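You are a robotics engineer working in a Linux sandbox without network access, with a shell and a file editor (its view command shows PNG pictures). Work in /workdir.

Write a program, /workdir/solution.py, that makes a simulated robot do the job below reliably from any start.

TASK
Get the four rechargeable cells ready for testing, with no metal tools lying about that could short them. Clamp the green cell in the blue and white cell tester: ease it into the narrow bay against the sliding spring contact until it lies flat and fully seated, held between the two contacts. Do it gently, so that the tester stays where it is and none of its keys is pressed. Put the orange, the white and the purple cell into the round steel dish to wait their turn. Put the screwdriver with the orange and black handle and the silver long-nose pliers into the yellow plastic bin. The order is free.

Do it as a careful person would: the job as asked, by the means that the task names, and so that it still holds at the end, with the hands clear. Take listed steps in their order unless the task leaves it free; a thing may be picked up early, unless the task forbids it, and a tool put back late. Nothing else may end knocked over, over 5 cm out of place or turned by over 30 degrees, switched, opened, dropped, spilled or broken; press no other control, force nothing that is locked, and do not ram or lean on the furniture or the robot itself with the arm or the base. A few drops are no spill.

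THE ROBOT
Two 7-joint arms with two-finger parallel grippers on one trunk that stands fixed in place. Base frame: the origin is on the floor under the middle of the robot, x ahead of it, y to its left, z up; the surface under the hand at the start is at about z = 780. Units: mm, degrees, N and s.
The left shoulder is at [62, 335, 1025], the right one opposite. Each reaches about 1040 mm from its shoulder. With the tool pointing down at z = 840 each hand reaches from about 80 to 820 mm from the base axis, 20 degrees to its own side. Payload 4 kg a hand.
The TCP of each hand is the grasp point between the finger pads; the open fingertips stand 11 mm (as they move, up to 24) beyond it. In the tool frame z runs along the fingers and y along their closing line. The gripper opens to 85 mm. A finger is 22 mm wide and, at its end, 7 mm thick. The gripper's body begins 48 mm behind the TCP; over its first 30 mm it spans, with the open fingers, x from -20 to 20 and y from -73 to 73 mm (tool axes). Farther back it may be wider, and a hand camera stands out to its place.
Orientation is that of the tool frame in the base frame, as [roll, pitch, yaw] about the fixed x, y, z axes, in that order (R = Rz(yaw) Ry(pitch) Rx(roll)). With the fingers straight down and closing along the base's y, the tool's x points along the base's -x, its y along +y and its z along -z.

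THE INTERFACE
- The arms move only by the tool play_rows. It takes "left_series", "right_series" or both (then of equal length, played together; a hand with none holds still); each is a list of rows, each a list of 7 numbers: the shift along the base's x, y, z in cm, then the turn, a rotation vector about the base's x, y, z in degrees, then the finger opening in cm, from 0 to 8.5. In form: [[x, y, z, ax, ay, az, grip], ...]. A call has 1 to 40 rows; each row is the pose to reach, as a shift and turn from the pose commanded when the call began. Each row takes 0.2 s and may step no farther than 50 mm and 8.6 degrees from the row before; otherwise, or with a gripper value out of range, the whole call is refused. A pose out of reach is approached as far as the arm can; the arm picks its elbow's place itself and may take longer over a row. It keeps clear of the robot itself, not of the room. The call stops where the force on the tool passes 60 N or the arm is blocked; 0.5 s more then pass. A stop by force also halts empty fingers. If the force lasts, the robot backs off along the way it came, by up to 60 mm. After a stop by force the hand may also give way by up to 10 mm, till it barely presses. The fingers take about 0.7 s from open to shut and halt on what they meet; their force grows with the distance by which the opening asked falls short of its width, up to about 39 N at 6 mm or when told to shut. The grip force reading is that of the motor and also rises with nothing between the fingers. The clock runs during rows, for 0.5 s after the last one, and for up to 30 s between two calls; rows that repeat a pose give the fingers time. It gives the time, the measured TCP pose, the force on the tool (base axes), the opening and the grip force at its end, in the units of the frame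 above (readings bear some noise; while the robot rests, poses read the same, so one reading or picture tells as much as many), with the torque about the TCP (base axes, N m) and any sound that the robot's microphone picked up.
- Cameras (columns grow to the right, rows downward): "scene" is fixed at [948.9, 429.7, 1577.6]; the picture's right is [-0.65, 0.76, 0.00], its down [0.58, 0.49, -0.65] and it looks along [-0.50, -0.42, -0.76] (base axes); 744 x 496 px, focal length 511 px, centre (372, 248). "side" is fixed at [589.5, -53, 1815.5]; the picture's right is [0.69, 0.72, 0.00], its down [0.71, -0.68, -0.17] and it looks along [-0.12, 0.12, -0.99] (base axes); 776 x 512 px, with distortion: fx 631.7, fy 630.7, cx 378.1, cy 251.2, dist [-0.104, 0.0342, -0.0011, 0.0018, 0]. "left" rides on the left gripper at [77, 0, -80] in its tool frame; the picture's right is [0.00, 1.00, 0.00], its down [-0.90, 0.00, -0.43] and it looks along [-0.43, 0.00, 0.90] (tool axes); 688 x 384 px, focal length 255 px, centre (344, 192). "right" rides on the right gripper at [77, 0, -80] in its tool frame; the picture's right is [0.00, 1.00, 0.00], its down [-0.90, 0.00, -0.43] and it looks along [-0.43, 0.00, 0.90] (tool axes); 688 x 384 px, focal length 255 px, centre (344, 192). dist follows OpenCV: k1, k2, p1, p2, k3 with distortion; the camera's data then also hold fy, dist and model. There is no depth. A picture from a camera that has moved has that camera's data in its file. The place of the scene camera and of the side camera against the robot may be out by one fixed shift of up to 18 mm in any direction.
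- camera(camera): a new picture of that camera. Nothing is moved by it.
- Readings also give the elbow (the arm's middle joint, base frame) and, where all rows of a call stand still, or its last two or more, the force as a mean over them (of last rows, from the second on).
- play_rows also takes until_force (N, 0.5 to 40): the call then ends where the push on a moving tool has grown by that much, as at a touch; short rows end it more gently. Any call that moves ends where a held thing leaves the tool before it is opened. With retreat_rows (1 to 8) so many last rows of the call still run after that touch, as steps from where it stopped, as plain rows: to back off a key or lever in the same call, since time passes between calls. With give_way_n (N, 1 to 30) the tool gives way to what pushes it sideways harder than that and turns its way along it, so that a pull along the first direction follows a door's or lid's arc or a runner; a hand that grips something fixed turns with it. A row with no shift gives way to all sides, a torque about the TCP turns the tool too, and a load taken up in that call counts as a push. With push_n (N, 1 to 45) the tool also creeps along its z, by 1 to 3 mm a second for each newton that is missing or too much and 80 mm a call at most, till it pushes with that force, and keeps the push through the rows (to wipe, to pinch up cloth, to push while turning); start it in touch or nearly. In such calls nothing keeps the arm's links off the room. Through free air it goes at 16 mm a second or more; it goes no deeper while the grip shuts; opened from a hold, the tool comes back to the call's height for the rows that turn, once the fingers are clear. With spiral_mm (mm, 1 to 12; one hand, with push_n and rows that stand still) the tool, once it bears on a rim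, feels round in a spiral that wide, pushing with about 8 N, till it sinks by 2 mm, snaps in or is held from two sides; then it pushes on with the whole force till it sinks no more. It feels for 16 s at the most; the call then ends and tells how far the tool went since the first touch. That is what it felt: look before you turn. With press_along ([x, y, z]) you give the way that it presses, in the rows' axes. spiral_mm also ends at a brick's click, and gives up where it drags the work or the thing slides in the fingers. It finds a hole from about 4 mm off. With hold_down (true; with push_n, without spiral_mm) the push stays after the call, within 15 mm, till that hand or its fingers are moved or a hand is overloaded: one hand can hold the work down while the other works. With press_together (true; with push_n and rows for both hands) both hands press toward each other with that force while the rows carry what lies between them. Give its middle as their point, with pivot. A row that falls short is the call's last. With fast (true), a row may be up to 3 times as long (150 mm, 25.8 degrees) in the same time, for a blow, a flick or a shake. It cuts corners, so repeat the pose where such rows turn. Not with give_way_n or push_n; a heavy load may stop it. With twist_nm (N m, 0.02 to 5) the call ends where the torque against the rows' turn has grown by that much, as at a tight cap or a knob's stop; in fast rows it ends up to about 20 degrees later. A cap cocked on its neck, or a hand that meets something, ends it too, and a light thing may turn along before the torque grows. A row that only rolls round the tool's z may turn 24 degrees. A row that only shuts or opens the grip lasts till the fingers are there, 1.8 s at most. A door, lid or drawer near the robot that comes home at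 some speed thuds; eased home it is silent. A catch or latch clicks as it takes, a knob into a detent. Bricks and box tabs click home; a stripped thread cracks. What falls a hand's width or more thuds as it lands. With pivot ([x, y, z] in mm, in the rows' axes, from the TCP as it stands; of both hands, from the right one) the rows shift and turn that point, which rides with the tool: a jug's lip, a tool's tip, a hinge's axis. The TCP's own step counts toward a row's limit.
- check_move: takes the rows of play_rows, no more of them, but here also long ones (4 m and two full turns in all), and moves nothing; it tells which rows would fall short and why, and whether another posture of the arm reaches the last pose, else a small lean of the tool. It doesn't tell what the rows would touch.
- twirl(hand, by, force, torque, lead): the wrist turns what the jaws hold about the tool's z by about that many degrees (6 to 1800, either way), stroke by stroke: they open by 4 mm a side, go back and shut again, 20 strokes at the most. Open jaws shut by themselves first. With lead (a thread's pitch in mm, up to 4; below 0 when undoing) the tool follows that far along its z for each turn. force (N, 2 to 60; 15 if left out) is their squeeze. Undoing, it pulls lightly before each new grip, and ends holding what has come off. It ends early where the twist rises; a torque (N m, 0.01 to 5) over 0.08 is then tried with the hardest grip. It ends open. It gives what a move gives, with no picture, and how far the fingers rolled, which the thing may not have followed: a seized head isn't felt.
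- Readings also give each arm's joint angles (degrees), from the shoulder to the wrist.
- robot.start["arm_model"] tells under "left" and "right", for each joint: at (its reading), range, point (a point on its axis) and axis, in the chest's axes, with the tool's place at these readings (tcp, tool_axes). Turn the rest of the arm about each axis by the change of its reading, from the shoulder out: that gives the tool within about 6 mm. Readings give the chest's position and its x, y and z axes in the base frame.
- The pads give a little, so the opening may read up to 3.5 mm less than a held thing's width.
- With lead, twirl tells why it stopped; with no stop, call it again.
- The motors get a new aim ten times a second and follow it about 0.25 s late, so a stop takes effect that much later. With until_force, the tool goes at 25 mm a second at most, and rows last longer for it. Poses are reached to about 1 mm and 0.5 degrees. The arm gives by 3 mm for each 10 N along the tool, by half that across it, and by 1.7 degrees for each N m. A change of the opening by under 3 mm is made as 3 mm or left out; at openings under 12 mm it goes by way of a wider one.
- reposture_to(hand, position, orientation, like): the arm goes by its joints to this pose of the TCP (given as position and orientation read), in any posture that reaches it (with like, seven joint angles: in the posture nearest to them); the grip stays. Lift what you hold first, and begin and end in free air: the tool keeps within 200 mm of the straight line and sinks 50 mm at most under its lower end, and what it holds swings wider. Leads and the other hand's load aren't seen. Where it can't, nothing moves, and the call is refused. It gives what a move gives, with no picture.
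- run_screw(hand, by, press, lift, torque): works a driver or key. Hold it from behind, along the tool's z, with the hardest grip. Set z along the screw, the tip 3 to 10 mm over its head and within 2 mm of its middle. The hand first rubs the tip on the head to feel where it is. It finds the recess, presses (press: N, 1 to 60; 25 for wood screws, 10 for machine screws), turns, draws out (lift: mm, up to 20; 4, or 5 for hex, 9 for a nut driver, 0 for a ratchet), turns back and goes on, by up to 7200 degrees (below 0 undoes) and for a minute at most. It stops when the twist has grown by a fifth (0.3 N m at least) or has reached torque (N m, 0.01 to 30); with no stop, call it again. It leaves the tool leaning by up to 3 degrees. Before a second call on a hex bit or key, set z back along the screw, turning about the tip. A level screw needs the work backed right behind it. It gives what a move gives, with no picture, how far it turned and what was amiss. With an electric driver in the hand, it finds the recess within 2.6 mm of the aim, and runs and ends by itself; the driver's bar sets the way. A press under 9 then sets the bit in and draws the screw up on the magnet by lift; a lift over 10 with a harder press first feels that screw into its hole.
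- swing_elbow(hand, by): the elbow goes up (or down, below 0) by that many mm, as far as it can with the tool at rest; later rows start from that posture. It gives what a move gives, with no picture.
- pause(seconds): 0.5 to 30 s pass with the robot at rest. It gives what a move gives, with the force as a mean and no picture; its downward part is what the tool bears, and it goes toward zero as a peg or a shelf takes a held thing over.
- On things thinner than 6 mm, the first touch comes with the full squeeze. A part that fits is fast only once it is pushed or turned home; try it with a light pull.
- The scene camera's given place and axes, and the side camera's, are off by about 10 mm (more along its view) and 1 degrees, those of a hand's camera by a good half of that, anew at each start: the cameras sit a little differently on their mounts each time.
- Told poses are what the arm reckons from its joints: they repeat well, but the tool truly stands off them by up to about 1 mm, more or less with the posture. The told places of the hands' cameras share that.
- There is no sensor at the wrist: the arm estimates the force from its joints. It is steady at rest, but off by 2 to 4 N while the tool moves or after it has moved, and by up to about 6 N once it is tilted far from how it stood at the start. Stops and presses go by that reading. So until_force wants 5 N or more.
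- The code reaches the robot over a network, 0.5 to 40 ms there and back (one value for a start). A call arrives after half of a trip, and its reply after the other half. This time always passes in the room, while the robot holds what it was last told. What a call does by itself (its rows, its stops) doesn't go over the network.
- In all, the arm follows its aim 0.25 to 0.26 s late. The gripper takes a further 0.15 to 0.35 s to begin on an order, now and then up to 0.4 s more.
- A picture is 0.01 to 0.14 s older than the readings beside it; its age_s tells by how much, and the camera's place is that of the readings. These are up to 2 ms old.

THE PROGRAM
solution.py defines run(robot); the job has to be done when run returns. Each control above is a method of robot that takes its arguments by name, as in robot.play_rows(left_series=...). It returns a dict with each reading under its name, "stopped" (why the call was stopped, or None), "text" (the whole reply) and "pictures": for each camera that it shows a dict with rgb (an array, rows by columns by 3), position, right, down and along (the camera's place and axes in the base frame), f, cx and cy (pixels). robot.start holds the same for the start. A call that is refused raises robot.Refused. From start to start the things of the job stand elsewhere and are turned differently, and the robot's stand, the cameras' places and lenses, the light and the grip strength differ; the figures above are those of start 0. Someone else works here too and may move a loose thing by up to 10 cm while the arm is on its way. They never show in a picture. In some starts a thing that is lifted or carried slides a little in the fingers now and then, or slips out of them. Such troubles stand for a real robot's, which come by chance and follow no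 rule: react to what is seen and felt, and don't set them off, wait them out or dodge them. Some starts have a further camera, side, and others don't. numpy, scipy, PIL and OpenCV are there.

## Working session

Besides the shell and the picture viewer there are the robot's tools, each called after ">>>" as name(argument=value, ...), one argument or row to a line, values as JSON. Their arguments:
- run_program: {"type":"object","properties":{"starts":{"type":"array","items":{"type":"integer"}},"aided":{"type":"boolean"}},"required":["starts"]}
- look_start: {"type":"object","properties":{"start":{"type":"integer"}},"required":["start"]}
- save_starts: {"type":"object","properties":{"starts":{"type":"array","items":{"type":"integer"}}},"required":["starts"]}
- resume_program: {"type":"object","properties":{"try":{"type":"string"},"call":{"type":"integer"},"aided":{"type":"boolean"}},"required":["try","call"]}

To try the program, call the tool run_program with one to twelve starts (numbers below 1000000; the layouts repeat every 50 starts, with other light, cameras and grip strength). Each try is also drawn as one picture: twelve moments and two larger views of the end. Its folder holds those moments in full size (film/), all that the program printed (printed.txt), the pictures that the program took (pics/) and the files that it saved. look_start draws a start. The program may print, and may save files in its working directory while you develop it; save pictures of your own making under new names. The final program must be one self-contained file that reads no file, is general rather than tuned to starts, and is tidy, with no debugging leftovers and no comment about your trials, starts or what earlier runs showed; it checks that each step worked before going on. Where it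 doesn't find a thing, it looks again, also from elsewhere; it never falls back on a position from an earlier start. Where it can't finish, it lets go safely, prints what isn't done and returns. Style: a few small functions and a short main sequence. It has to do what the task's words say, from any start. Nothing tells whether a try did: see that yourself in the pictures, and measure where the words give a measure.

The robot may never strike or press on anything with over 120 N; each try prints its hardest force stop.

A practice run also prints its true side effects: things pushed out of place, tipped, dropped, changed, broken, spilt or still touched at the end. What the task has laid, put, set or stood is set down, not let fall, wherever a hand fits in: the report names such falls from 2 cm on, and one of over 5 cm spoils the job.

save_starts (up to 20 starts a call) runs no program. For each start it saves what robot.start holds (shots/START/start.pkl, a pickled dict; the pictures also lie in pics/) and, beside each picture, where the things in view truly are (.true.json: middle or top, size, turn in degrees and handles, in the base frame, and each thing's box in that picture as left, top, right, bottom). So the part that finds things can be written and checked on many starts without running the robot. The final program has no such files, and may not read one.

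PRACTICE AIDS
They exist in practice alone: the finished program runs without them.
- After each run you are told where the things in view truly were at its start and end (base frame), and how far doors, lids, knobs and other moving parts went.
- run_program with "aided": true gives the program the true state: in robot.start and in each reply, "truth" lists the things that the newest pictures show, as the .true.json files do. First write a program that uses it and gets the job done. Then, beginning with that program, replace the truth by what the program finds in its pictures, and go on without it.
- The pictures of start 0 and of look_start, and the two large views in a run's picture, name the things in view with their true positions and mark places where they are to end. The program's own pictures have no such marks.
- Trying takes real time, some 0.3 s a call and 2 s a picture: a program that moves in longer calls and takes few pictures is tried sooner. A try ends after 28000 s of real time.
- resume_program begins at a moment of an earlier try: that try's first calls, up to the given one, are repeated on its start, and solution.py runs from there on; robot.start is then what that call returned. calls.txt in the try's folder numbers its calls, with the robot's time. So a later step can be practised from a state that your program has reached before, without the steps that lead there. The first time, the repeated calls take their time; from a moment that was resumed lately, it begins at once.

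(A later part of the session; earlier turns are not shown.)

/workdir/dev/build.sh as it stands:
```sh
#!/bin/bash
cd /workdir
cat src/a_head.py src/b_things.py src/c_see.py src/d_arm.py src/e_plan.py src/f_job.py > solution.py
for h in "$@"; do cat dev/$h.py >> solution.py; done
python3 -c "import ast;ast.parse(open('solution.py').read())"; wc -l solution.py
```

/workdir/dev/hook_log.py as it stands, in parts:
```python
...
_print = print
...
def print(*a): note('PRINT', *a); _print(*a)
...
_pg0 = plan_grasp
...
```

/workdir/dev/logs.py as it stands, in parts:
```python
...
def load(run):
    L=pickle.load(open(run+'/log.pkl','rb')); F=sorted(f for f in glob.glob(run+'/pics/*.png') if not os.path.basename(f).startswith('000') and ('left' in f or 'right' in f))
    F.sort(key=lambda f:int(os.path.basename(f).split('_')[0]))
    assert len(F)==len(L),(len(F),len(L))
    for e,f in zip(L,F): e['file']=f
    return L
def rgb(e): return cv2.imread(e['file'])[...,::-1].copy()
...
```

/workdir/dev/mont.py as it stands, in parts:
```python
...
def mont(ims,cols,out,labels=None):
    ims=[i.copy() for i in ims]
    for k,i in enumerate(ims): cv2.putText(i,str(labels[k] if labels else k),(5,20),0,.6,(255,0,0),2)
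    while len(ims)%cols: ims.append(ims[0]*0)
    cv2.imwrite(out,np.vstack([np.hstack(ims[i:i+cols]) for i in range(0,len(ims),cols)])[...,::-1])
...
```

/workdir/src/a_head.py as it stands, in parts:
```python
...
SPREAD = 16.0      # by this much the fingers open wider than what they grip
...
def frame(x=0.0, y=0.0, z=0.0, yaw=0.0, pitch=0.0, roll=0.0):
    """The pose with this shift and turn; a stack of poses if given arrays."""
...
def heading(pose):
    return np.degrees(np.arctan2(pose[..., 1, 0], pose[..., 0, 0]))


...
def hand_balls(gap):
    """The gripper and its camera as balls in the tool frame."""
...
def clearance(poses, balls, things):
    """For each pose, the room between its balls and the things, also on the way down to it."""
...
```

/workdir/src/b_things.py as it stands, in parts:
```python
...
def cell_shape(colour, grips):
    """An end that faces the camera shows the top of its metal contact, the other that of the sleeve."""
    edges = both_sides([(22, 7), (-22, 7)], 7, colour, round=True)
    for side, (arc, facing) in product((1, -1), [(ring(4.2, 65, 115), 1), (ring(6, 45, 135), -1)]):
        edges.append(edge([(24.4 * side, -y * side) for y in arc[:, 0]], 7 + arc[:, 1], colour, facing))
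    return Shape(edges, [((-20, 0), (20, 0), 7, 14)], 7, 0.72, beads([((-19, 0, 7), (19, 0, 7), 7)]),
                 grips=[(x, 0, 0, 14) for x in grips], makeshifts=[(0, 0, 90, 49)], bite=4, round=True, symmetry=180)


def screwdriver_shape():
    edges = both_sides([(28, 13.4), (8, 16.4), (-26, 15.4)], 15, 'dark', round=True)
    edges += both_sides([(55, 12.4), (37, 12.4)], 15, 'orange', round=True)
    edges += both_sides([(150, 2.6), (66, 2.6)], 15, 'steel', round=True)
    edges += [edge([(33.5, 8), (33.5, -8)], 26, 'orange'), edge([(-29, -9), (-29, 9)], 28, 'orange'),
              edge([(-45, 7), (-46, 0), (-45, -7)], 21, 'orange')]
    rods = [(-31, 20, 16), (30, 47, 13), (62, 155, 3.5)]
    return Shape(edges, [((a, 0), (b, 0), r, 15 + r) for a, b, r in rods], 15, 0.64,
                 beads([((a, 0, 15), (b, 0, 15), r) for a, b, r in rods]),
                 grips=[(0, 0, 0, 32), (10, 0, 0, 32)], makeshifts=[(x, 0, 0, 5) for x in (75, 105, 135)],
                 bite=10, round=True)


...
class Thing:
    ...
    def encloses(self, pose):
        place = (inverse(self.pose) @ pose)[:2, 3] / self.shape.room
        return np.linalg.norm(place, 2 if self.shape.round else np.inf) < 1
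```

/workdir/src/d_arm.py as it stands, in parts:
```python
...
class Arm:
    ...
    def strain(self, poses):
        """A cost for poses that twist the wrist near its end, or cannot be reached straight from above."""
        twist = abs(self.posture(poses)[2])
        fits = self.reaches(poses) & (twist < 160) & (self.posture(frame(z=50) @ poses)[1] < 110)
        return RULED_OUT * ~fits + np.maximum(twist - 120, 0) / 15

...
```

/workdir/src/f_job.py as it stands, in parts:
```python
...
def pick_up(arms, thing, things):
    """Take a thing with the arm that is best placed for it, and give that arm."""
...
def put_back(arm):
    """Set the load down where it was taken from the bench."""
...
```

View /workdir/runs/060_start303/film.png

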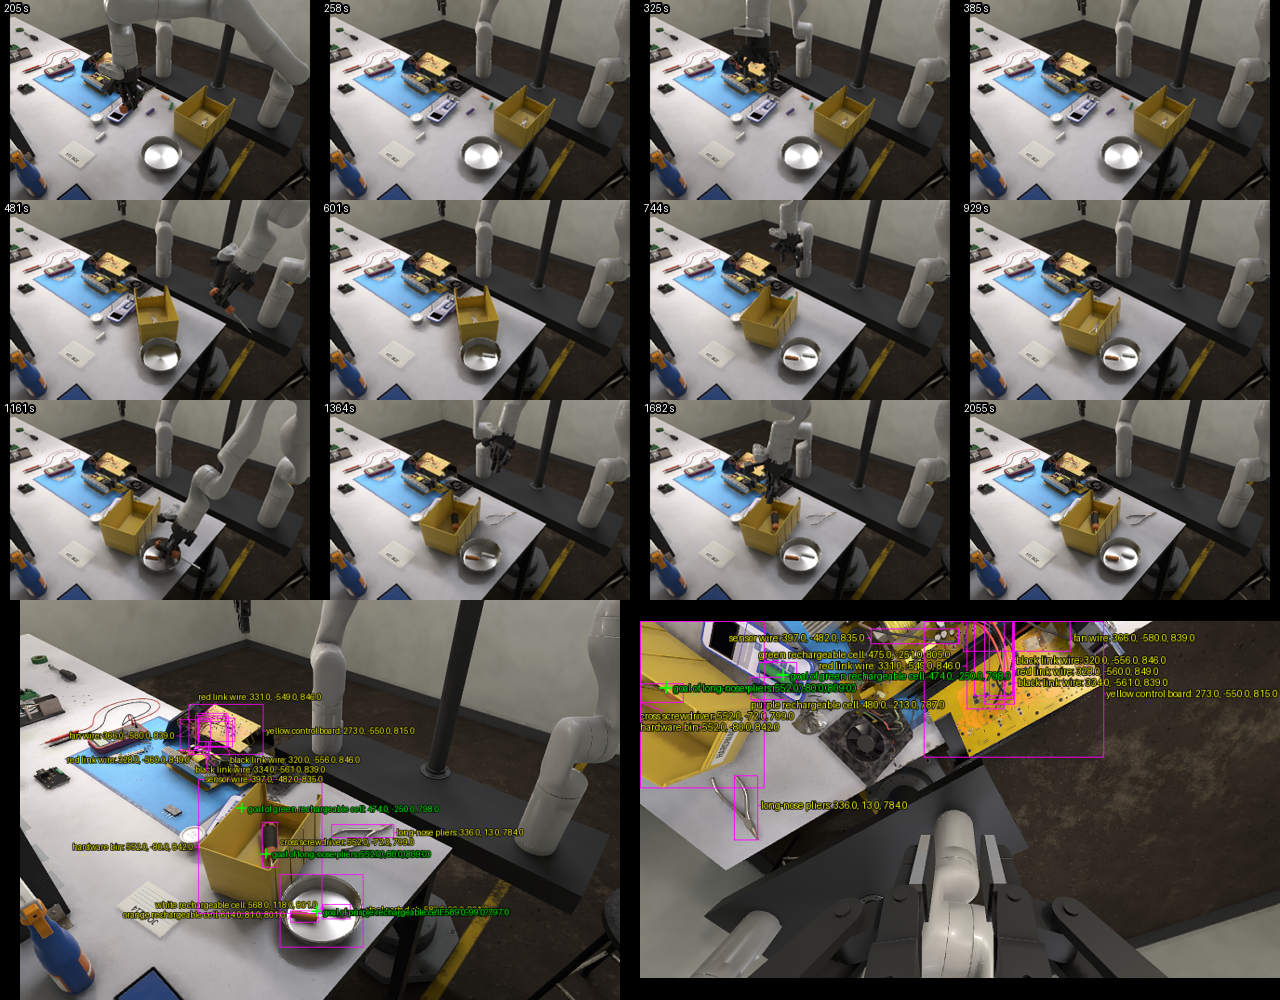

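```bash
cd /workdir/runs/060_start303; grep -n -E "JOB|PRINT|GRASP|PLACE|SPOT bin|BAD" log.txt | awk 'NR<=75' | cut -c1-170
```

```text
6:    SPOT bin 0.90 [334.4 128.4 780. ] -1.1 err [0.3 5.4 0. ] -0.1  
89:JOB pliers
90:JOB screwdriver
139:JOB white cell
140:    GRASP left 6.2 [ 4.4 -1.8 27.6] [ 5. 12. -0.] 14
141:    PLACE left 13.1 [-12.6 -31.5  14. ] 120.0
142:    GRASP right 8.0 [ 0.  -0.  27.5] [ 0. -0. -0.] 14
143:    PLACE right 13.1 [-33.6   5.2  14. ] -40.0
163:    PLACE right 13.1 [-33.6   5.2  14. ] -40.0
181:JOB purple cell
182:    GRASP left 8.0 [ 0.   0.  27.5] [ 0. -0.  0.] 14
183:    PLACE left 13.1 [21.  26.2 14. ] -80.0
184:    GRASP right 8.0 [ 0.   0.  27.5] [ 0. -0.  0.] 14
185:    PLACE right 13.1 [33.6 -5.2 14. ] -40.0
193:PRINT purple cell: lost sight of the purple cell
242:JOB orange cell
243:    GRASP left 8.0 [-0.   0.  27.5] [ 0. -0. -0.] 14
244:    PLACE left 13.1 [21.  26.2 14. ] -80.0
245:    GRASP right 8.0 [-0.   0.  27.5] [  0.  -0. 180.] 14
246:    PLACE right 13.1 [33.6 -5.2 14. ] -40.0
268:    PLACE right 13.1 [33.6 -5.2 14. ] -40.0
288:JOB green cell
289:    GRASP left 7.5 [-10.   -0.   27.5] [  0.  -0. 180.] 14
290:    GRASP right 7.5 [-10.   -0.   27.5] [  0.  -0. 180.] 14
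315:PRINT green cell: the tester moved
335:PRINT green cell: it met the edge of the bay
336:    GRASP left 7.4 [10.   0.  27.5] [-0. -0.  0.] 14
337:    GRASP right 6.8 [-6.8  0.  27.2] [  0.  -9. 180.] 14
376:PRINT green cell: it met the edge of the bay
377:    GRASP left 7.4 [10.   0.  27.5] [-0. -0.  0.] 14
378:    GRASP right 6.5 [-10.    3.3  27.6] [  9.   0. 180.] 14
444:    SPOT bin 0.00   
458:JOB pliers
470:    GRASP left 7.8 [-3.   0.  23.7] [-0. -0.  0.] 17
471:    PLACE left 8.9 [-15.7  -0.    3.5] -170.0
472:    GRASP right 7.8 [-3.   0.  23.7] [-0. -0.  0.] 17
473:    PLACE right 10.1 [ 7.8 -0.   3.5] -20.0
499:    PLACE right 10.1 [ 7.8 -0.   3.5] -20.0
504:    SPOT bin 0.00   
505:PRINT pliers: lost sight of the bin
507:PRINT pliers: the move was cut short
525:    SPOT bin 0.87 [551.6 -80.3 780. ] 17.5 err [-0.5 -0.2  0. ] 0.5  
526:    PLACE right 8.9 [-15.7  -0.    3.5] 170.0
531:PRINT pliers: it has slipped from the fingers
532:JOB screwdriver
543:    SPOT screwdriver 0.75 [571.7 100.  794. ] 92.7 err [ -2.7  -7.5 -19. ] -1.3 BAD  
544:    GRASP left 1.67 [-0.   5.8 31. ] [-20.  -0.   0.] 32
545:    PLACE left 8.6 [-54.9  30.6   3.5] 10.0
546:    GRASP right 1.67 [ 0.   5.8 31. ] [ 20.  -0. 180.] 32
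547:    PLACE right 8.6 [-54.9  30.6   3.5] 10.0
552:    SPOT bin 0.53 [551.7 -79.3 780. ] 17.4 err [-0.1  0.8  0. ] 0.4  
559:    SPOT bin 0.00   
564:PRINT screwdriver: lost sight of the screwdriver
576:    SPOT screwdriver 0.78 [572.1 100.  794. ] 92.5 err [ -2.7  -7.9 -19. ] -1.5 BAD  
577:    GRASP left 1.0 [14.1  4.2 30.3] [-15.  15.   0.] 32
578:    PLACE left 10.1 [-47.  -18.4   3.5] 30.0
579:    GRASP right 2.3 [ 0.   5.8 31. ] [ 20.  -0. 180.] 32
580:    PLACE right 8.7 [-54.9  30.6   3.5] 10.0
585:    SPOT bin 0.68 [551.5 -79.4 780. ] 17.3 err [-0.3  0.7  0. ] 0.3  
592:    SPOT bin 0.00   
607:    PLACE left 10.1 [-47.  -18.4   3.5] 30.0
612:    SPOT bin 0.85 [551.7 -79.9 780. ] 17.5 err [-0.3  0.2  0. ] 0.5  
622:    SPOT bin 0.83 [551.5 -79.5 780. ] 17.4 err [-0.4  0.6  0. ] 0.4  
635:JOB white cell
646:JOB purple cell
673:    GRASP left -140.1 [ 0.   1.5 24.2] [ 0.  5. 90.] 49
674:    PLACE left 13.0 [12.6 31.5 14. ] 160.0
675:    GRASP right -140.1 [ 0.   1.5 24.2] [ 0.  5. 90.] 49
676:    PLACE right 13.0 [12.6 31.5 14. ] 160.0
677:PRINT purple cell: there is no room to grip it
726:    GRASP left -142.0 [-2.5  1.8 27.3] [-5. -7. -0.] 14
727:    PLACE left 11.6 [ 0.  31.5 14. ] 80.0
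728:    GRASP right -142.0 [-2.5  1.8 27.3] [  5.   7. 180.] 14
729:    PLACE right 11.8 [ 4.2 31.5 14. ] 0.0
730:PRINT purple cell: there is no room to grip it
```

```bash
cd /workdir/runs/060_start303; sed -n '1,5p;84,140p' log.txt | grep -v -E "^LOOK" | cut -c1-190; python3 - <<'EOF'
import pickle
L=pickle.load(open('log.pkl','rb')); last=None
for i,e in enumerate(L[:60]):
    t=e['truth'].get('hardware bin',{}); c=t.get('centre') or t.get('middle')
    if c and c!=last: print(i,e['side'],e['tag'],e['gap'],c); last=c
EOF
```

```text
   216.1 right travel/park/swing/follow [ 249.4 -450.1 1149.9] gap 85.2 F [2.2 0.4 0. ] j7 4.6  
   220.8 left overlook/travel/swing/follow [ 355.4  191.1 1083.2] gap 32.0 F [ 0.  -0.7 -0.6] j7 35.7  
   224.2 left overlook/travel/swing/follow [ 678.2  143.9 1082.2] gap 32.0 F [-1.   0.3 -0.9] j7 32.0  
   413.4 right overlook/travel/swing/follow [ 316.9  -88.9 1078.7] gap 85.2 F [ 2.2 -2.   0.5] j7 -29.7  
   415.8 right overlook/travel/swing/follow [ 574.4  -84.  1078.6] gap 85.2 F [1.1 1.8 0.3] j7 -22.6  
    SPOT screwdriver 0.00   
JOB pliers
JOB screwdriver
   421.7 right travel/park/swing/follow [ 250.  -449.9 1150.5] gap 85.2 F [ 3.6  0.2 -0.5] j7 4.7  
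   424.9 left overlook/travel/swing/follow [ 343.   180.8 1065.7] gap 31.6 F [ 0.1  0.4 -0.2] j7 5.9  
   428.2 left overlook/travel/swing/follow [ 668.6  132.2 1065.5] gap 31.6 F [ 0.7  1.1 -1.1] j7 8.7  
   432.0 left travel/park/swing/follow [ 249.7  450.  1150.1] gap 31.6 F [ 0.8  1.7 -1.1] j7 4.8  
   435.7 right overlook/travel/swing/follow [ 326.9 -106.4 1059.3] gap 85.2 F [ 1.5 -1.2  0.6] j7 3.2  
   438.3 right overlook/travel/swing/follow [ 578.2 -102.8 1058.8] gap 85.2 F [ 1.2 -0.2  0.4] j7 2.3  
    SPOT screwdriver 0.00   
   443.9 right travel/park/swing/follow [ 249.2 -450.7 1149.9] gap 85.2 F [ 3.2 -0.6  0.7] j7 4.8  
   449.5 left overlook/travel/swing/follow [339.  125.1 990.2] gap 31.6 F [-0.6  0.6 -0.3] j7 -92.6  
   453.3 left overlook/travel/swing/follow [673.9  75.  990.9] gap 31.6 F [-2.6 -1.9  4.4] j7 -60.4  
   457.9 left travel/park/swing/follow [ 250.1  449.9 1150. ] gap 31.6 F [1.8 1.4 0.1] j7 4.6  
   462.5 right overlook/travel/swing/follow [ 380.  -125.2  990.3] gap 85.2 F [1.5 1.3 1.7] j7 82.6  
   463.5 right travel/lower/move/follow [ 380.1 -125.4  978.9] gap 85.2 F [1.1 1.8 2.4] j7 82.9  
   464.3 right swing/rise/move/follow [ 379.9 -125.6  990.3] gap 85.2 F [1.  0.4 0.1] j7 82.6  
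   466.9 right overlook/travel/swing/follow [ 624.2 -135.8  989.5] gap 85.2 F [2.  0.7 0.4] j7 76.5  
   467.9 right travel/lower/move/follow [ 624.1 -136.1  978.5] gap 85.2 F [ 0.9 -0.3  1.4] j7 77.0  
    SPOT screwdriver 0.00   
   471.7 right swing/rise/move/follow [ 623.9 -136.3  990.7] gap 85.2 F [ 1.7 -0.4  0. ] j7 76.5  
   476.0 right travel/park/swing/follow [ 249.8 -450.  1149.7] gap 85.2 F [2.5 0.9 0.8] j7 4.7  
   480.7 left overlook/travel/swing/follow [ 393.6  206.5 1016.3] gap 31.6 F [ 0.6  1.6 -2.1] j7 85.6  
   484.8 left overlook/travel/swing/follow [ 714.   166.1 1016. ] gap 31.6 F [ 0.  -1.2 -1.2] j7 73.6  
   489.2 left travel/park/swing/follow [ 249.9  449.6 1150.1] gap 31.6 F [ 1.1  1.4 -0.9] j7 5.3  
   494.7 right overlook/travel/swing/follow [ 316.7  -51.4 1008.4] gap 85.2 F [ 2.6 -0.2  0.1] j7 -90.7  
   497.4 right overlook/travel/swing/follow [ 584.6  -46.9 1008.2] gap 85.2 F [1.1 0.3 2. ] j7 -71.1  
    SPOT screwdriver 0.00   
   504.6 right travel/park/swing/follow [ 249.6 -449.6 1150.1] gap 85.2 F [1.9 1.3 0.4] j7 4.3  
   507.6 left overlook/travel/swing/follow [ 356.6  195.5 1085.8] gap 31.6 F [-0.9  1.5  0.2] j7 37.0  
   511.1 left overlook/travel/swing/follow [ 679.4  148.9 1085.5] gap 31.6 F [-2.3 -0.2  0.3] j7 32.3  
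   514.7 left travel/park/swing/follow [ 249.8  450.6 1149.5] gap 31.6 F [ 2.3  1.1 -1.7] j7 5.1  
   518.7 right overlook/travel/swing/follow [ 316.8  -89.3 1079.2] gap 85.2 F [ 1.1 -1.5 -0.2] j7 -29.5  
   521.1 right overlook/travel/swing/follow [ 573.7  -83.4 1079.2] gap 85.2 F [ 1.6  2.5 -0.5] j7 -22.6  
    SPOT screwdriver 0.00   
JOB white cell
    GRASP left 6.2 [ 4.4 -1.8 27.6] [ 5. 12. -0.] 14
0 left calibrate/scan/overlook/look 32.0 [334.0, 123.0, 842.0]
33 left survey/scan/overlook/look 31.6 [463.0, -42.0, 842.0]
56 left survey/scan/overlook/look 31.6 [534.0, -107.0, 842.0]
```

```bash
cd /workdir/dev; cat logs.py | head -30; cat mont.py; ls ../runs/060_start303/pics | sed -n '30,36p'; python3 - <<'EOF'
import sys; sys.path.insert(0,'/workdir/dev')
import glob,cv2,numpy as np
fs=sorted(glob.glob('/workdir/runs/060_start303/pics/*left*.png')); print(len(fs),[f.split('/')[-1] for f in fs[:24]])
EOF
```

```text
import pickle,glob,cv2,os
import numpy as np
def load(run):
    L=pickle.load(open(run+'/log.pkl','rb')); F=sorted(f for f in glob.glob(run+'/pics/*.png') if not os.path.basename(f).startswith('000') and ('left' in f or 'right' in f))
    F.sort(key=lambda f:int(os.path.basename(f).split('_')[0]))
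    assert len(F)==len(L),(len(F),len(L))
    for e,f in zip(L,F): e['file']=f
    return L
def rgb(e): return cv2.imread(e['file'])[...,::-1].copy()
if __name__=='__main__':
    import sys; from mont import mont
    L=load(sys.argv[1]); idx=eval(sys.argv[2])
    mont([rgb(L[i]) for i in idx],int(sys.argv[3]) if len(sys.argv)>3 else 3,'/workdir/view/a.jpg',list(idx))
import cv2,numpy as np,pickle,sys
def mont(ims,cols,out,labels=None):
    ims=[i.copy() for i in ims]
    for k,i in enumerate(ims): cv2.putText(i,str(labels[k] if labels else k),(5,20),0,.6,(255,0,0),2)
    while len(ims)%cols: ims.append(ims[0]*0)
    cv2.imwrite(out,np.vstack([np.hstack(ims[i:i+cols]) for i in range(0,len(ims),cols)])[...,::-1])
if __name__=='__main__':
    S=pickle.load(open(sys.argv[1],'rb')); a,b=int(sys.argv[2]),int(sys.argv[3])
    idx=list(range(len(S)))[a:b]
    mont([S[i]['pic']['rgb'] for i in idx],int(sys.argv[4]) if len(sys.argv)>4 else 3,'/workdir/view/a.jpg',idx)
146_right.png
149_right.json
149_right.png
153_left.json
153_left.png
155_left.json
155_left.png
116 ['105_left.png', '107_left.png', '110_left.png', '112_left.png', '115_left.png', '117_left.png', '141_left.png', '143_left.png', '153_left.png', '155_left.png', '168_left.png', '170_left.png', '179_left.png', '182_left.png', '190_left.png', '193_left.png', '201_left.png', '204_left.png', '217_left.png', '219_left.png', '228_left.png', '230_left.png', '266_left.png', '268_left.png']
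```

```bash
cd /workdir/dev; python3 - <<'EOF'
import sys; sys.path.insert(0,'/workdir/dev')
from logs import *; from mont import mont
L=load('/workdir/runs/060_start303')
idx=[0,28,32,33]
mont([cv2.resize(rgb(L[i]),None,fx=.75,fy=.75) for i in idx],2,'/workdir/view/a.jpg',idx)
EOF
```

```text
(no output)
```

View /workdir/view/a.jpg

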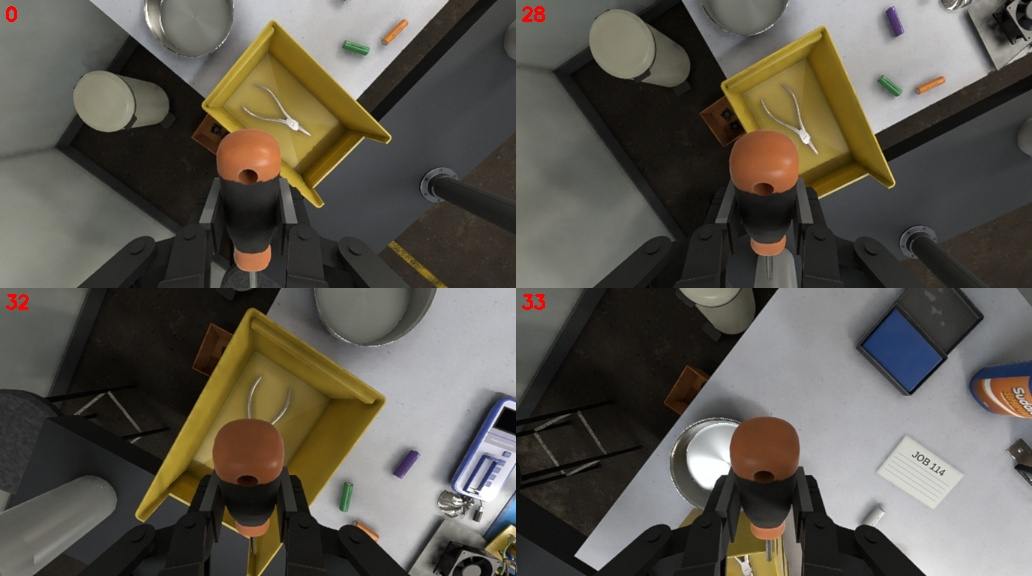

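```bash
cd /workdir; cat > dev/hook_exp7.py <<'EOF'

# ======== force makeshift grips once for each thing
_pg1 = plan_grasp
def plan_grasp(arm, thing, things):
    shape = thing.shape; keep = shape.grips, shape.makeshifts
    if shape.makeshifts and not thing.tried: shape.grips, shape.makeshifts = [], shape.makeshifts[-1:]
    g = _pg1(arm, thing, things); shape.grips, shape.makeshifts = keep
    return g
_transfer1 = transfer
def transfer(arms, thing, *a):
    if thing.name in ('pliers', 'orange cell'): thing.done = True; return
    _transfer1(arms, thing, *a)
def recheck(*a): pass
EOF
dev/build.sh tr hook_log hook_exp7
```

```text
1124 solution.py
```

>>> run_program(
  starts=[3],
  aided=true,
)

```text
start 3: the program ran to its end; ended at 418 s after 176 calls; force stops 0; side effects: none; picture: runs/061_start3/film.png
truly, at the start (base frame, mm): green rechargeable cell middle [322.0, -60.0, 787.0], turned 115.0 degrees; cell tester bay top [464.0, -207.0, 798.0], turned -78.0 degrees; orange rechargeable cell middle [287.0, -126.0, 787.0], turned 176.0 degrees; steel parts dish middle [582.0, 98.0, 801.0], turned 163.0 degrees; white rechargeable cell middle [668.0, -159.0, 787.0], turned 98.0 degrees; purple rechargeable cell middle [420.0, -110.0, 787.0], turned -90.0 degrees; cross screwdriver middle [535.0, -44.0, 795.0], turned -174.0 degrees; hardware bin middle [334.0, 123.0, 842.0], turned -91.0 degrees; long-nose pliers middle [760.0, 40.0, 783.0], turned 0.0 degrees; tester spring contact middle [440.0, -212.0, 804.0], slid to -0.0 (shut 0.0, open 4.0); tester off button middle [458.0, -229.0, 800.0], slid to -0.0 (shut 0.0, open 2.0); tester zero button middle [470.0, -226.0, 800.0], slid to -0.0 (shut 0.0, open 2.0); tester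 hold button middle [482.0, -225.0, 800.0], slid to -0.0 (shut 0.0, open 2.0); tester test button middle [495.0, -223.0, 800.0], slid to -0.0 (shut 0.0, open 2.0); tester on button middle [509.0, -221.0, 800.0], slid to -0.0 (shut 0.0, open 2.0); shielding bag with spare parts middle [406.0, -230.0, 786.0], turned -90.0 degrees
truly, at the end (base frame, mm): green rechargeable cell middle [464.0, -207.0, 805.0], turned 102.0 degrees; cell tester bay top [464.0, -208.0, 798.0], turned -78.0 degrees; orange rechargeable cell middle [287.0, -126.0, 787.0], turned 176.0 degrees; steel parts dish middle [582.0, 98.0, 801.0], turned 163.0 degrees; white rechargeable cell middle [615.0, 86.0, 801.0], turned -18.0 degrees; purple rechargeable cell middle [557.0, 78.0, 801.0], turned -138.0 degrees; cross screwdriver middle [334.0, 106.0, 799.0], turned 160.0 degrees; hardware bin middle [334.0, 123.0, 842.0], turned -91.0 degrees; long-nose pliers middle [760.0, 40.0, 783.0], turned 0.0 degrees; black link wire middle [320.0, -556.0, 846.0]; red link wire middle [328.0, -560.0, 849.0]; red link wire middle [331.0, -549.0, 846.0]; black link wire middle [334.0, -561.0, 839.0]; yellow control board middle [273.0, -550.0, 815.0], turned -90.0 degrees; sensor wire middle [397.0, -482.0, 835.0]; fan wire middle [366.0, -580.0, 839.0]
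truly, parts that move: tester spring contact slides from 0 (shut) to 4 (open) mm: -0 at the start, -0 to 0.6 on the way, 0.5 at the end; tester off button slides from 0 (shut) to 2 (open) mm: -0 at the start, -0 to -0 on the way, -0 at the end; tester zero button slides from 0 (shut) to 2 (open) mm: -0 at the start, -0 to -0 on the way, -0 at the end; tester hold button slides from 0 (shut) to 2 (open) mm: -0 at the start, -0 to -0 on the way, -0 at the end; tester test button slides from 0 (shut) to 2 (open) mm: -0 at the start, -0 to -0 on the way, -0 at the end; tester on button slides from 0 (shut) to 2 (open) mm: -0 at the start, -0 to -0 on the way, -0 at the end; pliers handle turns from 0 (shut) to 28 (open) degrees: -0 at the start, -0 to -0 on the way, -0 at the end; mains fan rotor turns from 0 (shut) to 360 (open) degrees: -0 at the start, -0 to -0 on the way, -0 at the end
green cell: it needs a truer grip, taken from the bench
```

```bash
cd /workdir/runs/061_start3; awk '/JOB screwdriver/,/JOB purple/' log.txt | grep -v -E "^LOOK|SPOT (orange|purple|green|tester|dish|pliers)" | cut -c1-150 | sed 's/\/follow//' ; cd /workdir/dev; python3 - <<'EOF'
import sys; sys.path.insert(0,'/workdir/dev')
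from logs import *; from mont import mont
L=load('/workdir/runs/061_start3')
idx=[i for i,e in enumerate(L) if e['job']=='screwdriver'][:6]
for i in idx: print(i,L[i]['tool'][:3,3].round(),L[i]['truth'].get('cross screwdriver',{}).get('centre'))
mont([cv2.resize(rgb(L[i]),None,fx=.6,fy=.6) for i in idx],3,'/workdir/view/a.jpg',idx)
EOF
```

```text
JOB screwdriver
    GRASP left -10.8 [135.   -0.   29.4] [ 0. -0.  0.] 5
    PLACE left 10.1 [ 54.9 -36.8   3.5] 160.0
    GRASP right -10.8 [135.   -0.   29.4] [ 0. -0.  0.] 5
    PLACE right 10.1 [ 54.9 -36.8   3.5] 160.0
   138.4 right travel/park/swing [ 249.3 -449.6 1150.2] gap 85.2 F [ 0.  -0.6 -2.1] j7 4.8  
   143.0 left pick_up/travel/swing [457.  -51.5 989.8] gap 85.2 F [-1.9  0.2  1.2] j7 -49.8  
   145.2 left pick_up/set_grip/move [457.  -51.5 989.8] gap 21.3 F [-1.5 -0.1  1.3] j7 -49.4  
    SPOT white cell 0.00   
    SPOT screwdriver 0.93 [591.8 -39.7 780. ] -174.8 err [1.  1.7 0. ] -0.8  
   151.2 left pick_up/lower/move [457.  -51.8 859.3] gap 21.3 F [-0.8 -0.5  2.6] j7 -49.1  
    SPOT white cell 0.00   
    SPOT screwdriver 0.90 [591.9 -39.1 780. ] -174.4 err [0.9 1.1 0. ] -0.4  
   152.1 left bring_home/pick_up/move [457.6 -52.5 849.9] gap 21.3 F [-1.7  0.3  1.1] j7 -49.5  
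   154.2 left pick_up/lower/move [457.5 -52.2 809.2] gap 21.3 F [-1.3 -0.1  1.1] j7 -49.5  
   156.2 left pick_up/set_grip/move [457.4 -52.2 809.2] gap 6.0 F [-1.2  0.   1.4] j7 -49.4  
   157.5 left pick_up/lift/move [457.  -52.7 854.5] gap 6.0 F [-1.6 -0.8 -1.6] j7 -49.7  
   158.4 left pick_up/lift/move [489.5 -52.3 878.8] gap 6.0 F [-1.4 -1.1 -0.7] j7 -47.4  
   159.6 left lift/rise/move [489.5 -52.6 909.6] gap 6.0 F [-1.5 -0.2 -2.3] j7 -47.4  
   160.7 left lift/rise/move [489.6 -52.8 990. ] gap 6.0 F [ 0.5  0.2 -0.2] j7 -47.3  
    FIT gauge [0. 0. 0.] 0.70
    FIT gauge [-0.82 -0.56  1.38] 0.71
    PLACE left 10.1 [ 54.9 -36.8   3.5] 160.0
   164.2 left approach/travel/swing [261.2 131.5 990.5] gap 6.0 F [-0.5 -1.1 -0.4] j7 -33.7  
    FIT gauge [0. 0. 0.] 0.69
    FIT gauge [-0.98 -0.86  1.46] 0.70
    SPOT bin 0.90 [333.2 121.8 780. ] -1.17 err [-0.8 -1.2  0. ] -0.2  
   166.8 left approach/lower/move [260.6 131.  946. ] gap 6.0 F [-1.4  0.   1.4] j7 -38.2  
    FIT gauge [0. 0. 0.] 0.69
    FIT gauge [-1.5 -0.9  2.8] 0.69
    SPOT bin 0.94 [333.4 121.8 780. ] -1.19 err [-0.6 -1.2  0. ] -0.2  
   172.8 left put_away/lower/move [260.6 131.3 814. ] gap 6.0 F [-2.4  0.   1.4] j7 -59.6  
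   174.6 left release/set_grip/move [260.7 131.  813.8] gap 14.1 F [-2.1  0.6  1.8] j7 -59.3  
   175.7 left put_away/rise/move [260.8 131.2 843.4] gap 14.1 F [-0.5 -0.3  0. ] j7 -54.1  
   177.1 left put_away/rise/move [260.7 131.3 989.8] gap 14.1 F [ 0.4 -1.2 -0.2] j7 -34.2  
   179.2 left put_away/set_grip/move [260.7 131.2 989.9] gap 85.2 F [ 0.5 -1.5  0.4] j7 -34.2  
    SPOT screwdriver 0.89 [387.9  84.9 783.5] 159.5 err [ 0.1  1.4 -0.5] -0.5  
JOB white cell
    GRASP left -6.0 [ 0.  -6.2 24. ] [  0.  20. -90.] 49
    PLACE left 13.1 [-33.6   5.2  14. ] 80.0
    GRASP right -4.0 [ 0.   0.  24.3] [ 0. -0. 90.] 49
    PLACE right 13.1 [12.6 31.5 14. ] 160.0
   187.8 left travel/park/swing [ 250.1  450.7 1149.9] gap 85.2 F [ 0.1 -1.2  0.5] j7 4.9  
   192.8 right pick_up/travel/swing [ 666.9 -160.9  990.1] gap 85.2 F [-0.2  0.2 -1.6] j7 87.8  
   194.5 right pick_up/set_grip/move [ 666.9 -161.   990. ] gap 65.1 F [-0.3  0.3 -1.5] j7 87.8  
    SPOT white cell 0.94 [ 668.4 -159.4  780. ] -171.6 err [-0.3  0.4  0. ] 0.4  
   200.7 right pick_up/lower/move [ 668.3 -159.9  854. ] gap 65.1 F [-0.1  0.  -2.3] j7 89.7  
    SPOT white cell 0.96 [ 668.2 -159.   780. ] -171.9 err [-0.2  0.1  0. ] 0.1  
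   201.6 right bring_home/pick_up/move [ 667.5 -159.   844.5] gap 65.1 F [ 0.4  0.7 -0.7] j7 89.7  
   203.7 right pick_up/lower/move [ 668.1 -158.8  804. ] gap 65.1 F [ 1.1  0.2 -2.4] j7 89.9  
   205.4 right pick_up/set_grip/move [ 668.2 -158.8  804.4] gap 50.1 F [ 1.1  0.1 -2.3] j7 89.9  
   206.8 right pick_up/lift/move [ 668.2 -159.1  849.6] gap 50.1 F [-1.7  1.7 -0.4] j7 89.1  
   207.7 right pick_up/lift/move [ 667.9 -158.9  874.1] gap 50.1 F [-0.6  0.7 -2.1] j7 88.7  
   208.9 right lift/rise/move [ 667.8 -159.7  904.3] gap 50.1 F [ 0.3  0.6 -2.8] j7 89.1  
   210.0 right lift/rise/move [ 668.  -159.1  989.6] gap 50.1 F [ 0.2  1.3 -1.7] j7 87.4  
    FIT gauge [0. 0. 0.] 0.08
    FIT gauge [-2.8 -0.8 -0.3] 0.32
    PLACE right 13.1 [12.6 31.5 14. ] 160.0
   220.0 right approach/travel/swing [611.1  82.4 989.1] gap 50.1 F [ 0.2  0.7 -1.9] j7 -53.0  
    FIT gauge [0. 0. 0.] 0.61
    FIT gauge [-0.92  0.84 -0.16] 0.63
    SPOT screwdriver 0.00   
   225.7 right approach/lower/move [612.1  88.8 867. ] gap 50.1 F [ 0.5  0.8 -2.6] j7 -54.3  
    FIT gauge [0. 0. 0.] 0.25
    FIT gauge [-3.9 -0.4 -0.4] 0.39
    SPOT screwdriver 0.00   
   228.5 right put_away/lower/move [609.2  87.6 817.5] gap 50.1 F [ 1.3  0.4 -0.8] j7 -54.9  
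   230.2 right release/set_grip/move [609.3  88.1 817.8] gap 59.1 F [ 1.5  1.3 -0.9] j7 -55.0  
   231.3 right put_away/rise/move [609.1  87.9 848. ] gap 59.1 F [ 1.4  1.5 -2.8] j7 -54.7  
   232.7 right put_away/rise/move [609.6  87.7 990.3] gap 59.1 F [ 1.3 -0.2 -2.3] j7 -53.6  
   234.6 right put_away/set_grip/move [608.9  88.1 990. ] gap 84.9 F [ 1.1  0.2 -1.8] j7 -53.7  
    SPOT white cell 0.96 [614.6  85.3 794. ] 71.0 err [-0.8  0.2  0. ] -1.0  
JOB purple cell
16 [457. -52. 990.] [535.0, -44.0, 795.0]
17 [457. -52. 859.] [535.0, -44.0, 795.0]
18 [490. -53. 990.] [567.0, -45.0, 976.0]
19 [261. 132. 990.] [334.0, 105.0, 976.0]
20 [261. 131. 946.] [334.0, 105.0, 932.0]
21 [261. 131. 990.] [334.0, 106.0, 799.0]
```

View /workdir/view/a.jpg

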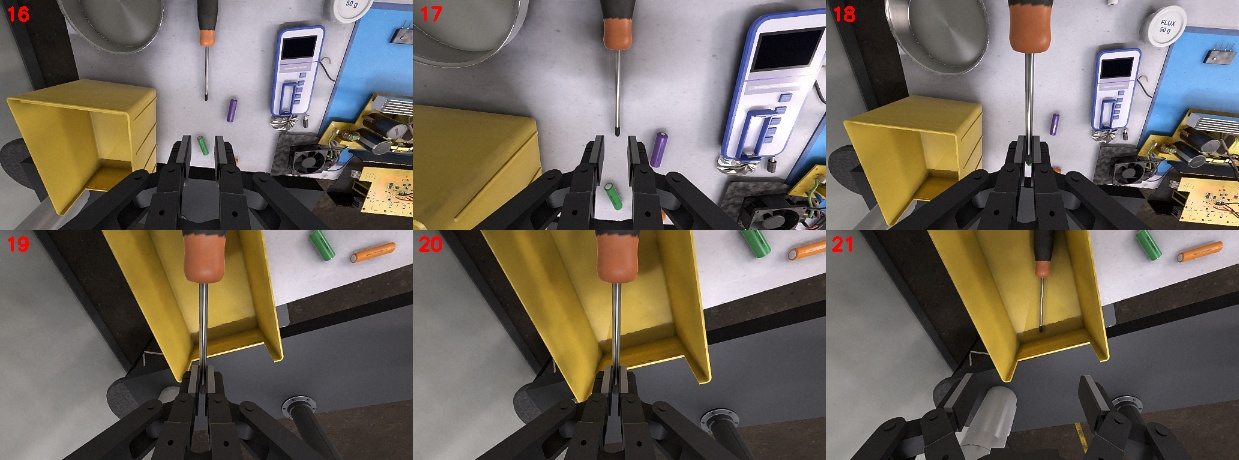

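```bash
cd /workdir; sed -i 's/makeshifts=\[(0, 0, 90, 49)\]/makeshifts=[(0, 0, 90, 50)]/; s/makeshifts=\[(x, 0, 0, 5) for x/makeshifts=[(x, 0, 0, 6) for x/' src/b_things.py
cat > dev/hook_exp8.py <<'EOF'

# ======== put things in cramped places first, then do the job
_pg1, _transfer1, _FORCE, _DONE = plan_grasp, transfer, [], []
def plan_grasp(arm, thing, things):
    if _FORCE: return _FORCE[0][1] if arm is _FORCE[0][0] else _FORCE[0][1]._replace(merit=-500)
    return _pg1(arm, thing, things)
def _cramp(arms, thing, things, rng):
    T = {t.name: t for t in things}; real = thing.pose; others = [t for t in things if t is not thing and t.pose is not None]
    for _ in range(20000):
        p = frame(rng.uniform(280, 750), rng.uniform(-100, 200), 780, rng.uniform(0, 360))
        c = p @ frame(*thing.shape.body[:4, :3].mean(0))
        if c[1, 3] > T['bin'].pose[1, 3] + 30 or c[0, 3] < T['bin'].pose[0, 3] - 70 or any(T[k].encloses(c) for k in ('bin', 'dish')): continue
        if not 2 < clearance(p[None], thing.shape.body, [T['bin']])[0] < 7 or clearance(p[None], thing.shape.body, others)[0] < 2: continue
        if (clearance(p[None], thing.shape.body[:4], [T['bin']])[0] > 7): continue
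        thing.pose = p; found = []
        for arm in arms[::-1][:1 if thing.home.clamps else 2]:
            g = _pg0(arm, thing, things); t = (real @ g.tool)[None]
            if g.makeshift and g.merit > -22 and arm.strain(t)[0] < 3 and clearance(t, hand_balls(g.width + SPREAD), others)[0] > 3: found.append((arm, g))
            if not g.makeshift: break
        thing.pose = real
        if found: break
    else: return
    _FORCE[:] = found[:1]
    try:
        arm = pick_up(arms, thing, things); thing.origin = p; put_back(arm)
        _print('cramped', thing.name, p[:2, 3].round(), round(heading(p)))
    except Trouble as t: _print('setup trouble', t)
    _FORCE.clear(); thing.origin, thing.pose, thing.tried = real, None, []
def transfer(arms, thing, things):
    if thing.name in ('pliers', 'orange cell'): thing.done = True; return
    if thing.name not in _DONE and thing.pose is not None:
        _DONE.append(thing.name); _cramp(arms, thing, things, np.random.default_rng(int(thing.pose[0, 3] * 10)))
    _transfer1(arms, thing, things)
def recheck(*a): pass
EOF
dev/build.sh tr hook_log hook_exp8
```

```text
1145 solution.py
```

>>> run_program(
  starts=[3,12],
  aided=true,
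)

```text
start 3: the program ran to its end; ended at 1225 s after 464 calls; force stops 0; side effects: purple cell was dropped, not set down; purple rechargeable cell was let fall 11 cm into its place; picture: runs/062_start3/film.png
truly, at the start (base frame, mm): green rechargeable cell middle [322.0, -60.0, 787.0], turned 115.0 degrees; cell tester bay top [464.0, -207.0, 798.0], turned -78.0 degrees; orange rechargeable cell middle [287.0, -126.0, 787.0], turned 176.0 degrees; steel parts dish middle [582.0, 98.0, 801.0], turned 163.0 degrees; white rechargeable cell middle [668.0, -159.0, 787.0], turned 98.0 degrees; purple rechargeable cell middle [420.0, -110.0, 787.0], turned -90.0 degrees; cross screwdriver middle [535.0, -44.0, 795.0], turned -174.0 degrees; hardware bin middle [334.0, 123.0, 842.0], turned -91.0 degrees; long-nose pliers middle [760.0, 40.0, 783.0], turned 0.0 degrees; tester spring contact middle [440.0, -212.0, 804.0], slid to -0.0 (shut 0.0, open 4.0); tester off button middle [458.0, -229.0, 800.0], slid to -0.0 (shut 0.0, open 2.0); tester zero button middle [470.0, -226.0, 800.0], slid to -0.0 (shut 0.0, open 2.0); tester hold button middle [482.0, -225.0, 800.0], slid to -0.0 (shut 0.0, open 2.0); tester test button middle [495.0, -223.0, 800.0], slid to -0.0 (shut 0.0, open 2.0); tester on button middle [509.0, -221.0, 800.0], slid to -0.0 (shut 0.0, open 2.0); shielding bag with spare parts middle [406.0, -230.0, 786.0], turned -90.0 degrees
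truly, at the end (base frame, mm): green rechargeable cell middle [465.0, -206.0, 805.0], turned -79.0 degrees; cell tester bay top [464.0, -207.0, 798.0], turned -79.0 degrees; orange rechargeable cell middle [287.0, -126.0, 787.0], turned 176.0 degrees; steel parts dish middle [570.0, 96.0, 801.0], turned 163.0 degrees; white rechargeable cell middle [539.0, 59.0, 801.0], turned 53.0 degrees; purple rechargeable cell middle [502.0, 82.0, 787.0], turned 2.0 degrees; cross screwdriver middle [318.0, 110.0, 799.0], turned 159.0 degrees; hardware bin middle [328.0, 128.0, 842.0], turned -93.0 degrees; long-nose pliers middle [760.0, 40.0, 783.0], turned 0.0 degrees; black link wire middle [320.0, -556.0, 846.0]; red link wire middle [328.0, -560.0, 849.0]; red link wire middle [331.0, -549.0, 846.0]; black link wire middle [334.0, -561.0, 839.0]; yellow control board middle [273.0, -550.0, 815.0], turned -90.0 degrees; sensor wire middle [397.0, -482.0, 835.0]; fan wire middle [366.0, -580.0, 839.0]
truly, parts that move: tester spring contact slides from 0 (shut) to 4 (open) mm: -0 at the start, -0 to 1.2 on the way, 0.5 at the end; tester off button slides from 0 (shut) to 2 (open) mm: -0 at the start, -0 to -0 on the way, -0 at the end; tester zero button slides from 0 (shut) to 2 (open) mm: -0 at the start, -0 to -0 on the way, -0 at the end; tester hold button slides from 0 (shut) to 2 (open) mm: -0 at the start, -0 to -0 on the way, -0 at the end; tester test button slides from 0 (shut) to 2 (open) mm: -0 at the start, -0 to -0 on the way, -0 at the end; tester on button slides from 0 (shut) to 2 (open) mm: -0 at the start, -0 to -0 on the way, -0 at the end; pliers handle turns from 0 (shut) to 28 (open) degrees: -0 at the start, -0 to -0 on the way, -0 at the end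; mains fan rotor turns from 0 (shut) to 360 (open) degrees: -0 at the start, -0 to -0 on the way, -0 at the end
cramped screwdriver [491. 129.] 50
cramped white cell [284.  29.] -18
white cell: there is no room to grip it
cramped purple cell [464.  94.] 88
purple cell: the fingers met something
purple cell: the fingers met something
purple cell: lost sight of the purple cell
purple cell: lost sight of the purple cell
purple cell: the fingers met something
purple cell: lost sight of the purple cell
purple cell: lost sight of the purple cell
purple cell: it does not look right from near by
cramped green cell [456.  43.] 39
purple cell: lost sight of the purple cell
purple cell: lost sight of the purple cell
Not done: the purple cell could not be seen to lie in the dish.

start 12: the program ran to its end; ended at 898 s after 356 calls; force stops 0; side effects: none; picture: runs/062_start12/film.png
truly, at the start (base frame, mm): green rechargeable cell middle [336.0, -25.0, 787.0], turned -58.0 degrees; cell tester bay top [464.0, -157.0, 798.0], turned -78.0 degrees; orange rechargeable cell middle [349.0, -79.0, 787.0], turned 127.0 degrees; steel parts dish middle [600.0, 116.0, 801.0], turned -1.0 degrees; white rechargeable cell middle [666.0, -94.0, 787.0], turned 95.0 degrees; purple rechargeable cell middle [413.0, -55.0, 787.0], turned -80.0 degrees; cross screwdriver middle [588.0, -31.0, 795.0], turned -8.0 degrees; hardware bin middle [355.0, 137.0, 842.0], turned 71.0 degrees; long-nose pliers middle [755.0, 187.0, 783.0], turned -177.0 degrees; inlet wire middle [364.0, -293.0, 817.0]; tester off button middle [458.0, -179.0, 800.0], slid to -0.0 (shut 0.0, open 2.0); tester zero button middle [470.0, -176.0, 800.0], slid to -0.0 (shut 0.0,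 open 2.0); tester hold button middle [482.0, -175.0, 800.0], slid to -0.0 (shut 0.0, open 2.0); earth wire middle [375.0, -283.0, 806.0]; tester test button middle [495.0, -173.0, 800.0], slid to -0.0 (shut 0.0, open 2.0); tester on button middle [509.0, -171.0, 800.0], slid to -0.0 (shut 0.0, open 2.0)
truly, at the end (base frame, mm): green rechargeable cell middle [464.0, -157.0, 805.0], turned 102.0 degrees; cell tester bay top [463.0, -157.0, 798.0], turned -78.0 degrees; orange rechargeable cell middle [349.0, -79.0, 787.0], turned 127.0 degrees; steel parts dish middle [600.0, 116.0, 801.0], turned -1.0 degrees; white rechargeable cell middle [593.0, 88.0, 801.0], turned -101.0 degrees; purple rechargeable cell middle [624.0, 142.0, 801.0], turned -81.0 degrees; cross screwdriver middle [342.0, 125.0, 799.0], turned 2.0 degrees; hardware bin middle [354.0, 138.0, 842.0], turned 71.0 degrees; long-nose pliers middle [755.0, 187.0, 783.0], turned -177.0 degrees; red link wire middle [328.0, -510.0, 849.0]; black link wire middle [320.0, -506.0, 846.0]; red link wire middle [331.0, -499.0, 846.0]; black link wire middle [334.0, -511.0, 839.0]; yellow control board middle [273.0, -500.0, 815.0], turned -90.0 degrees; fan wire middle [366.0, -530.0, 839.0]; sensor wire middle [397.0, -432.0, 835.0]
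truly, parts that move: tester off button slides from 0 (shut) to 2 (open) mm: -0 at the start, -0 to -0 on the way, -0 at the end; tester zero button slides from 0 (shut) to 2 (open) mm: -0 at the start, -0 to -0 on the way, -0 at the end; tester hold button slides from 0 (shut) to 2 (open) mm: -0 at the start, -0 to -0 on the way, -0 at the end; tester test button slides from 0 (shut) to 2 (open) mm: -0 at the start, -0 to -0 on the way, -0 at the end; tester on button slides from 0 (shut) to 2 (open) mm: -0 at the start, -0 to -0 on the way, -0 at the end; pliers handle turns from 0 (shut) to 28 (open) degrees: -0 at the start, -0 to -0 on the way, -0 at the end; mains fan rotor turns from 0 (shut) to 360 (open) degrees: -0 at the start, -0 to -0 on the way, -0 at the end; tester spring contact slides from 0 (shut) to 4 (open) mm: -0 at the start, -0 to 0.5 on the way, 0.5 at the end
cramped screwdriver [468.  33.] -106
cramped white cell [430.  18.] -168
white cell: lost sight of the white cell
white cell: lost sight of the white cell
white cell: lost sight of the white cell
white cell: lost sight of the white cell
cramped green cell [425.  20.] -2
green cell: lost sight of the green cell
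green cell: lost sight of the green cell
green cell: it needs a truer grip, taken from the bench
```

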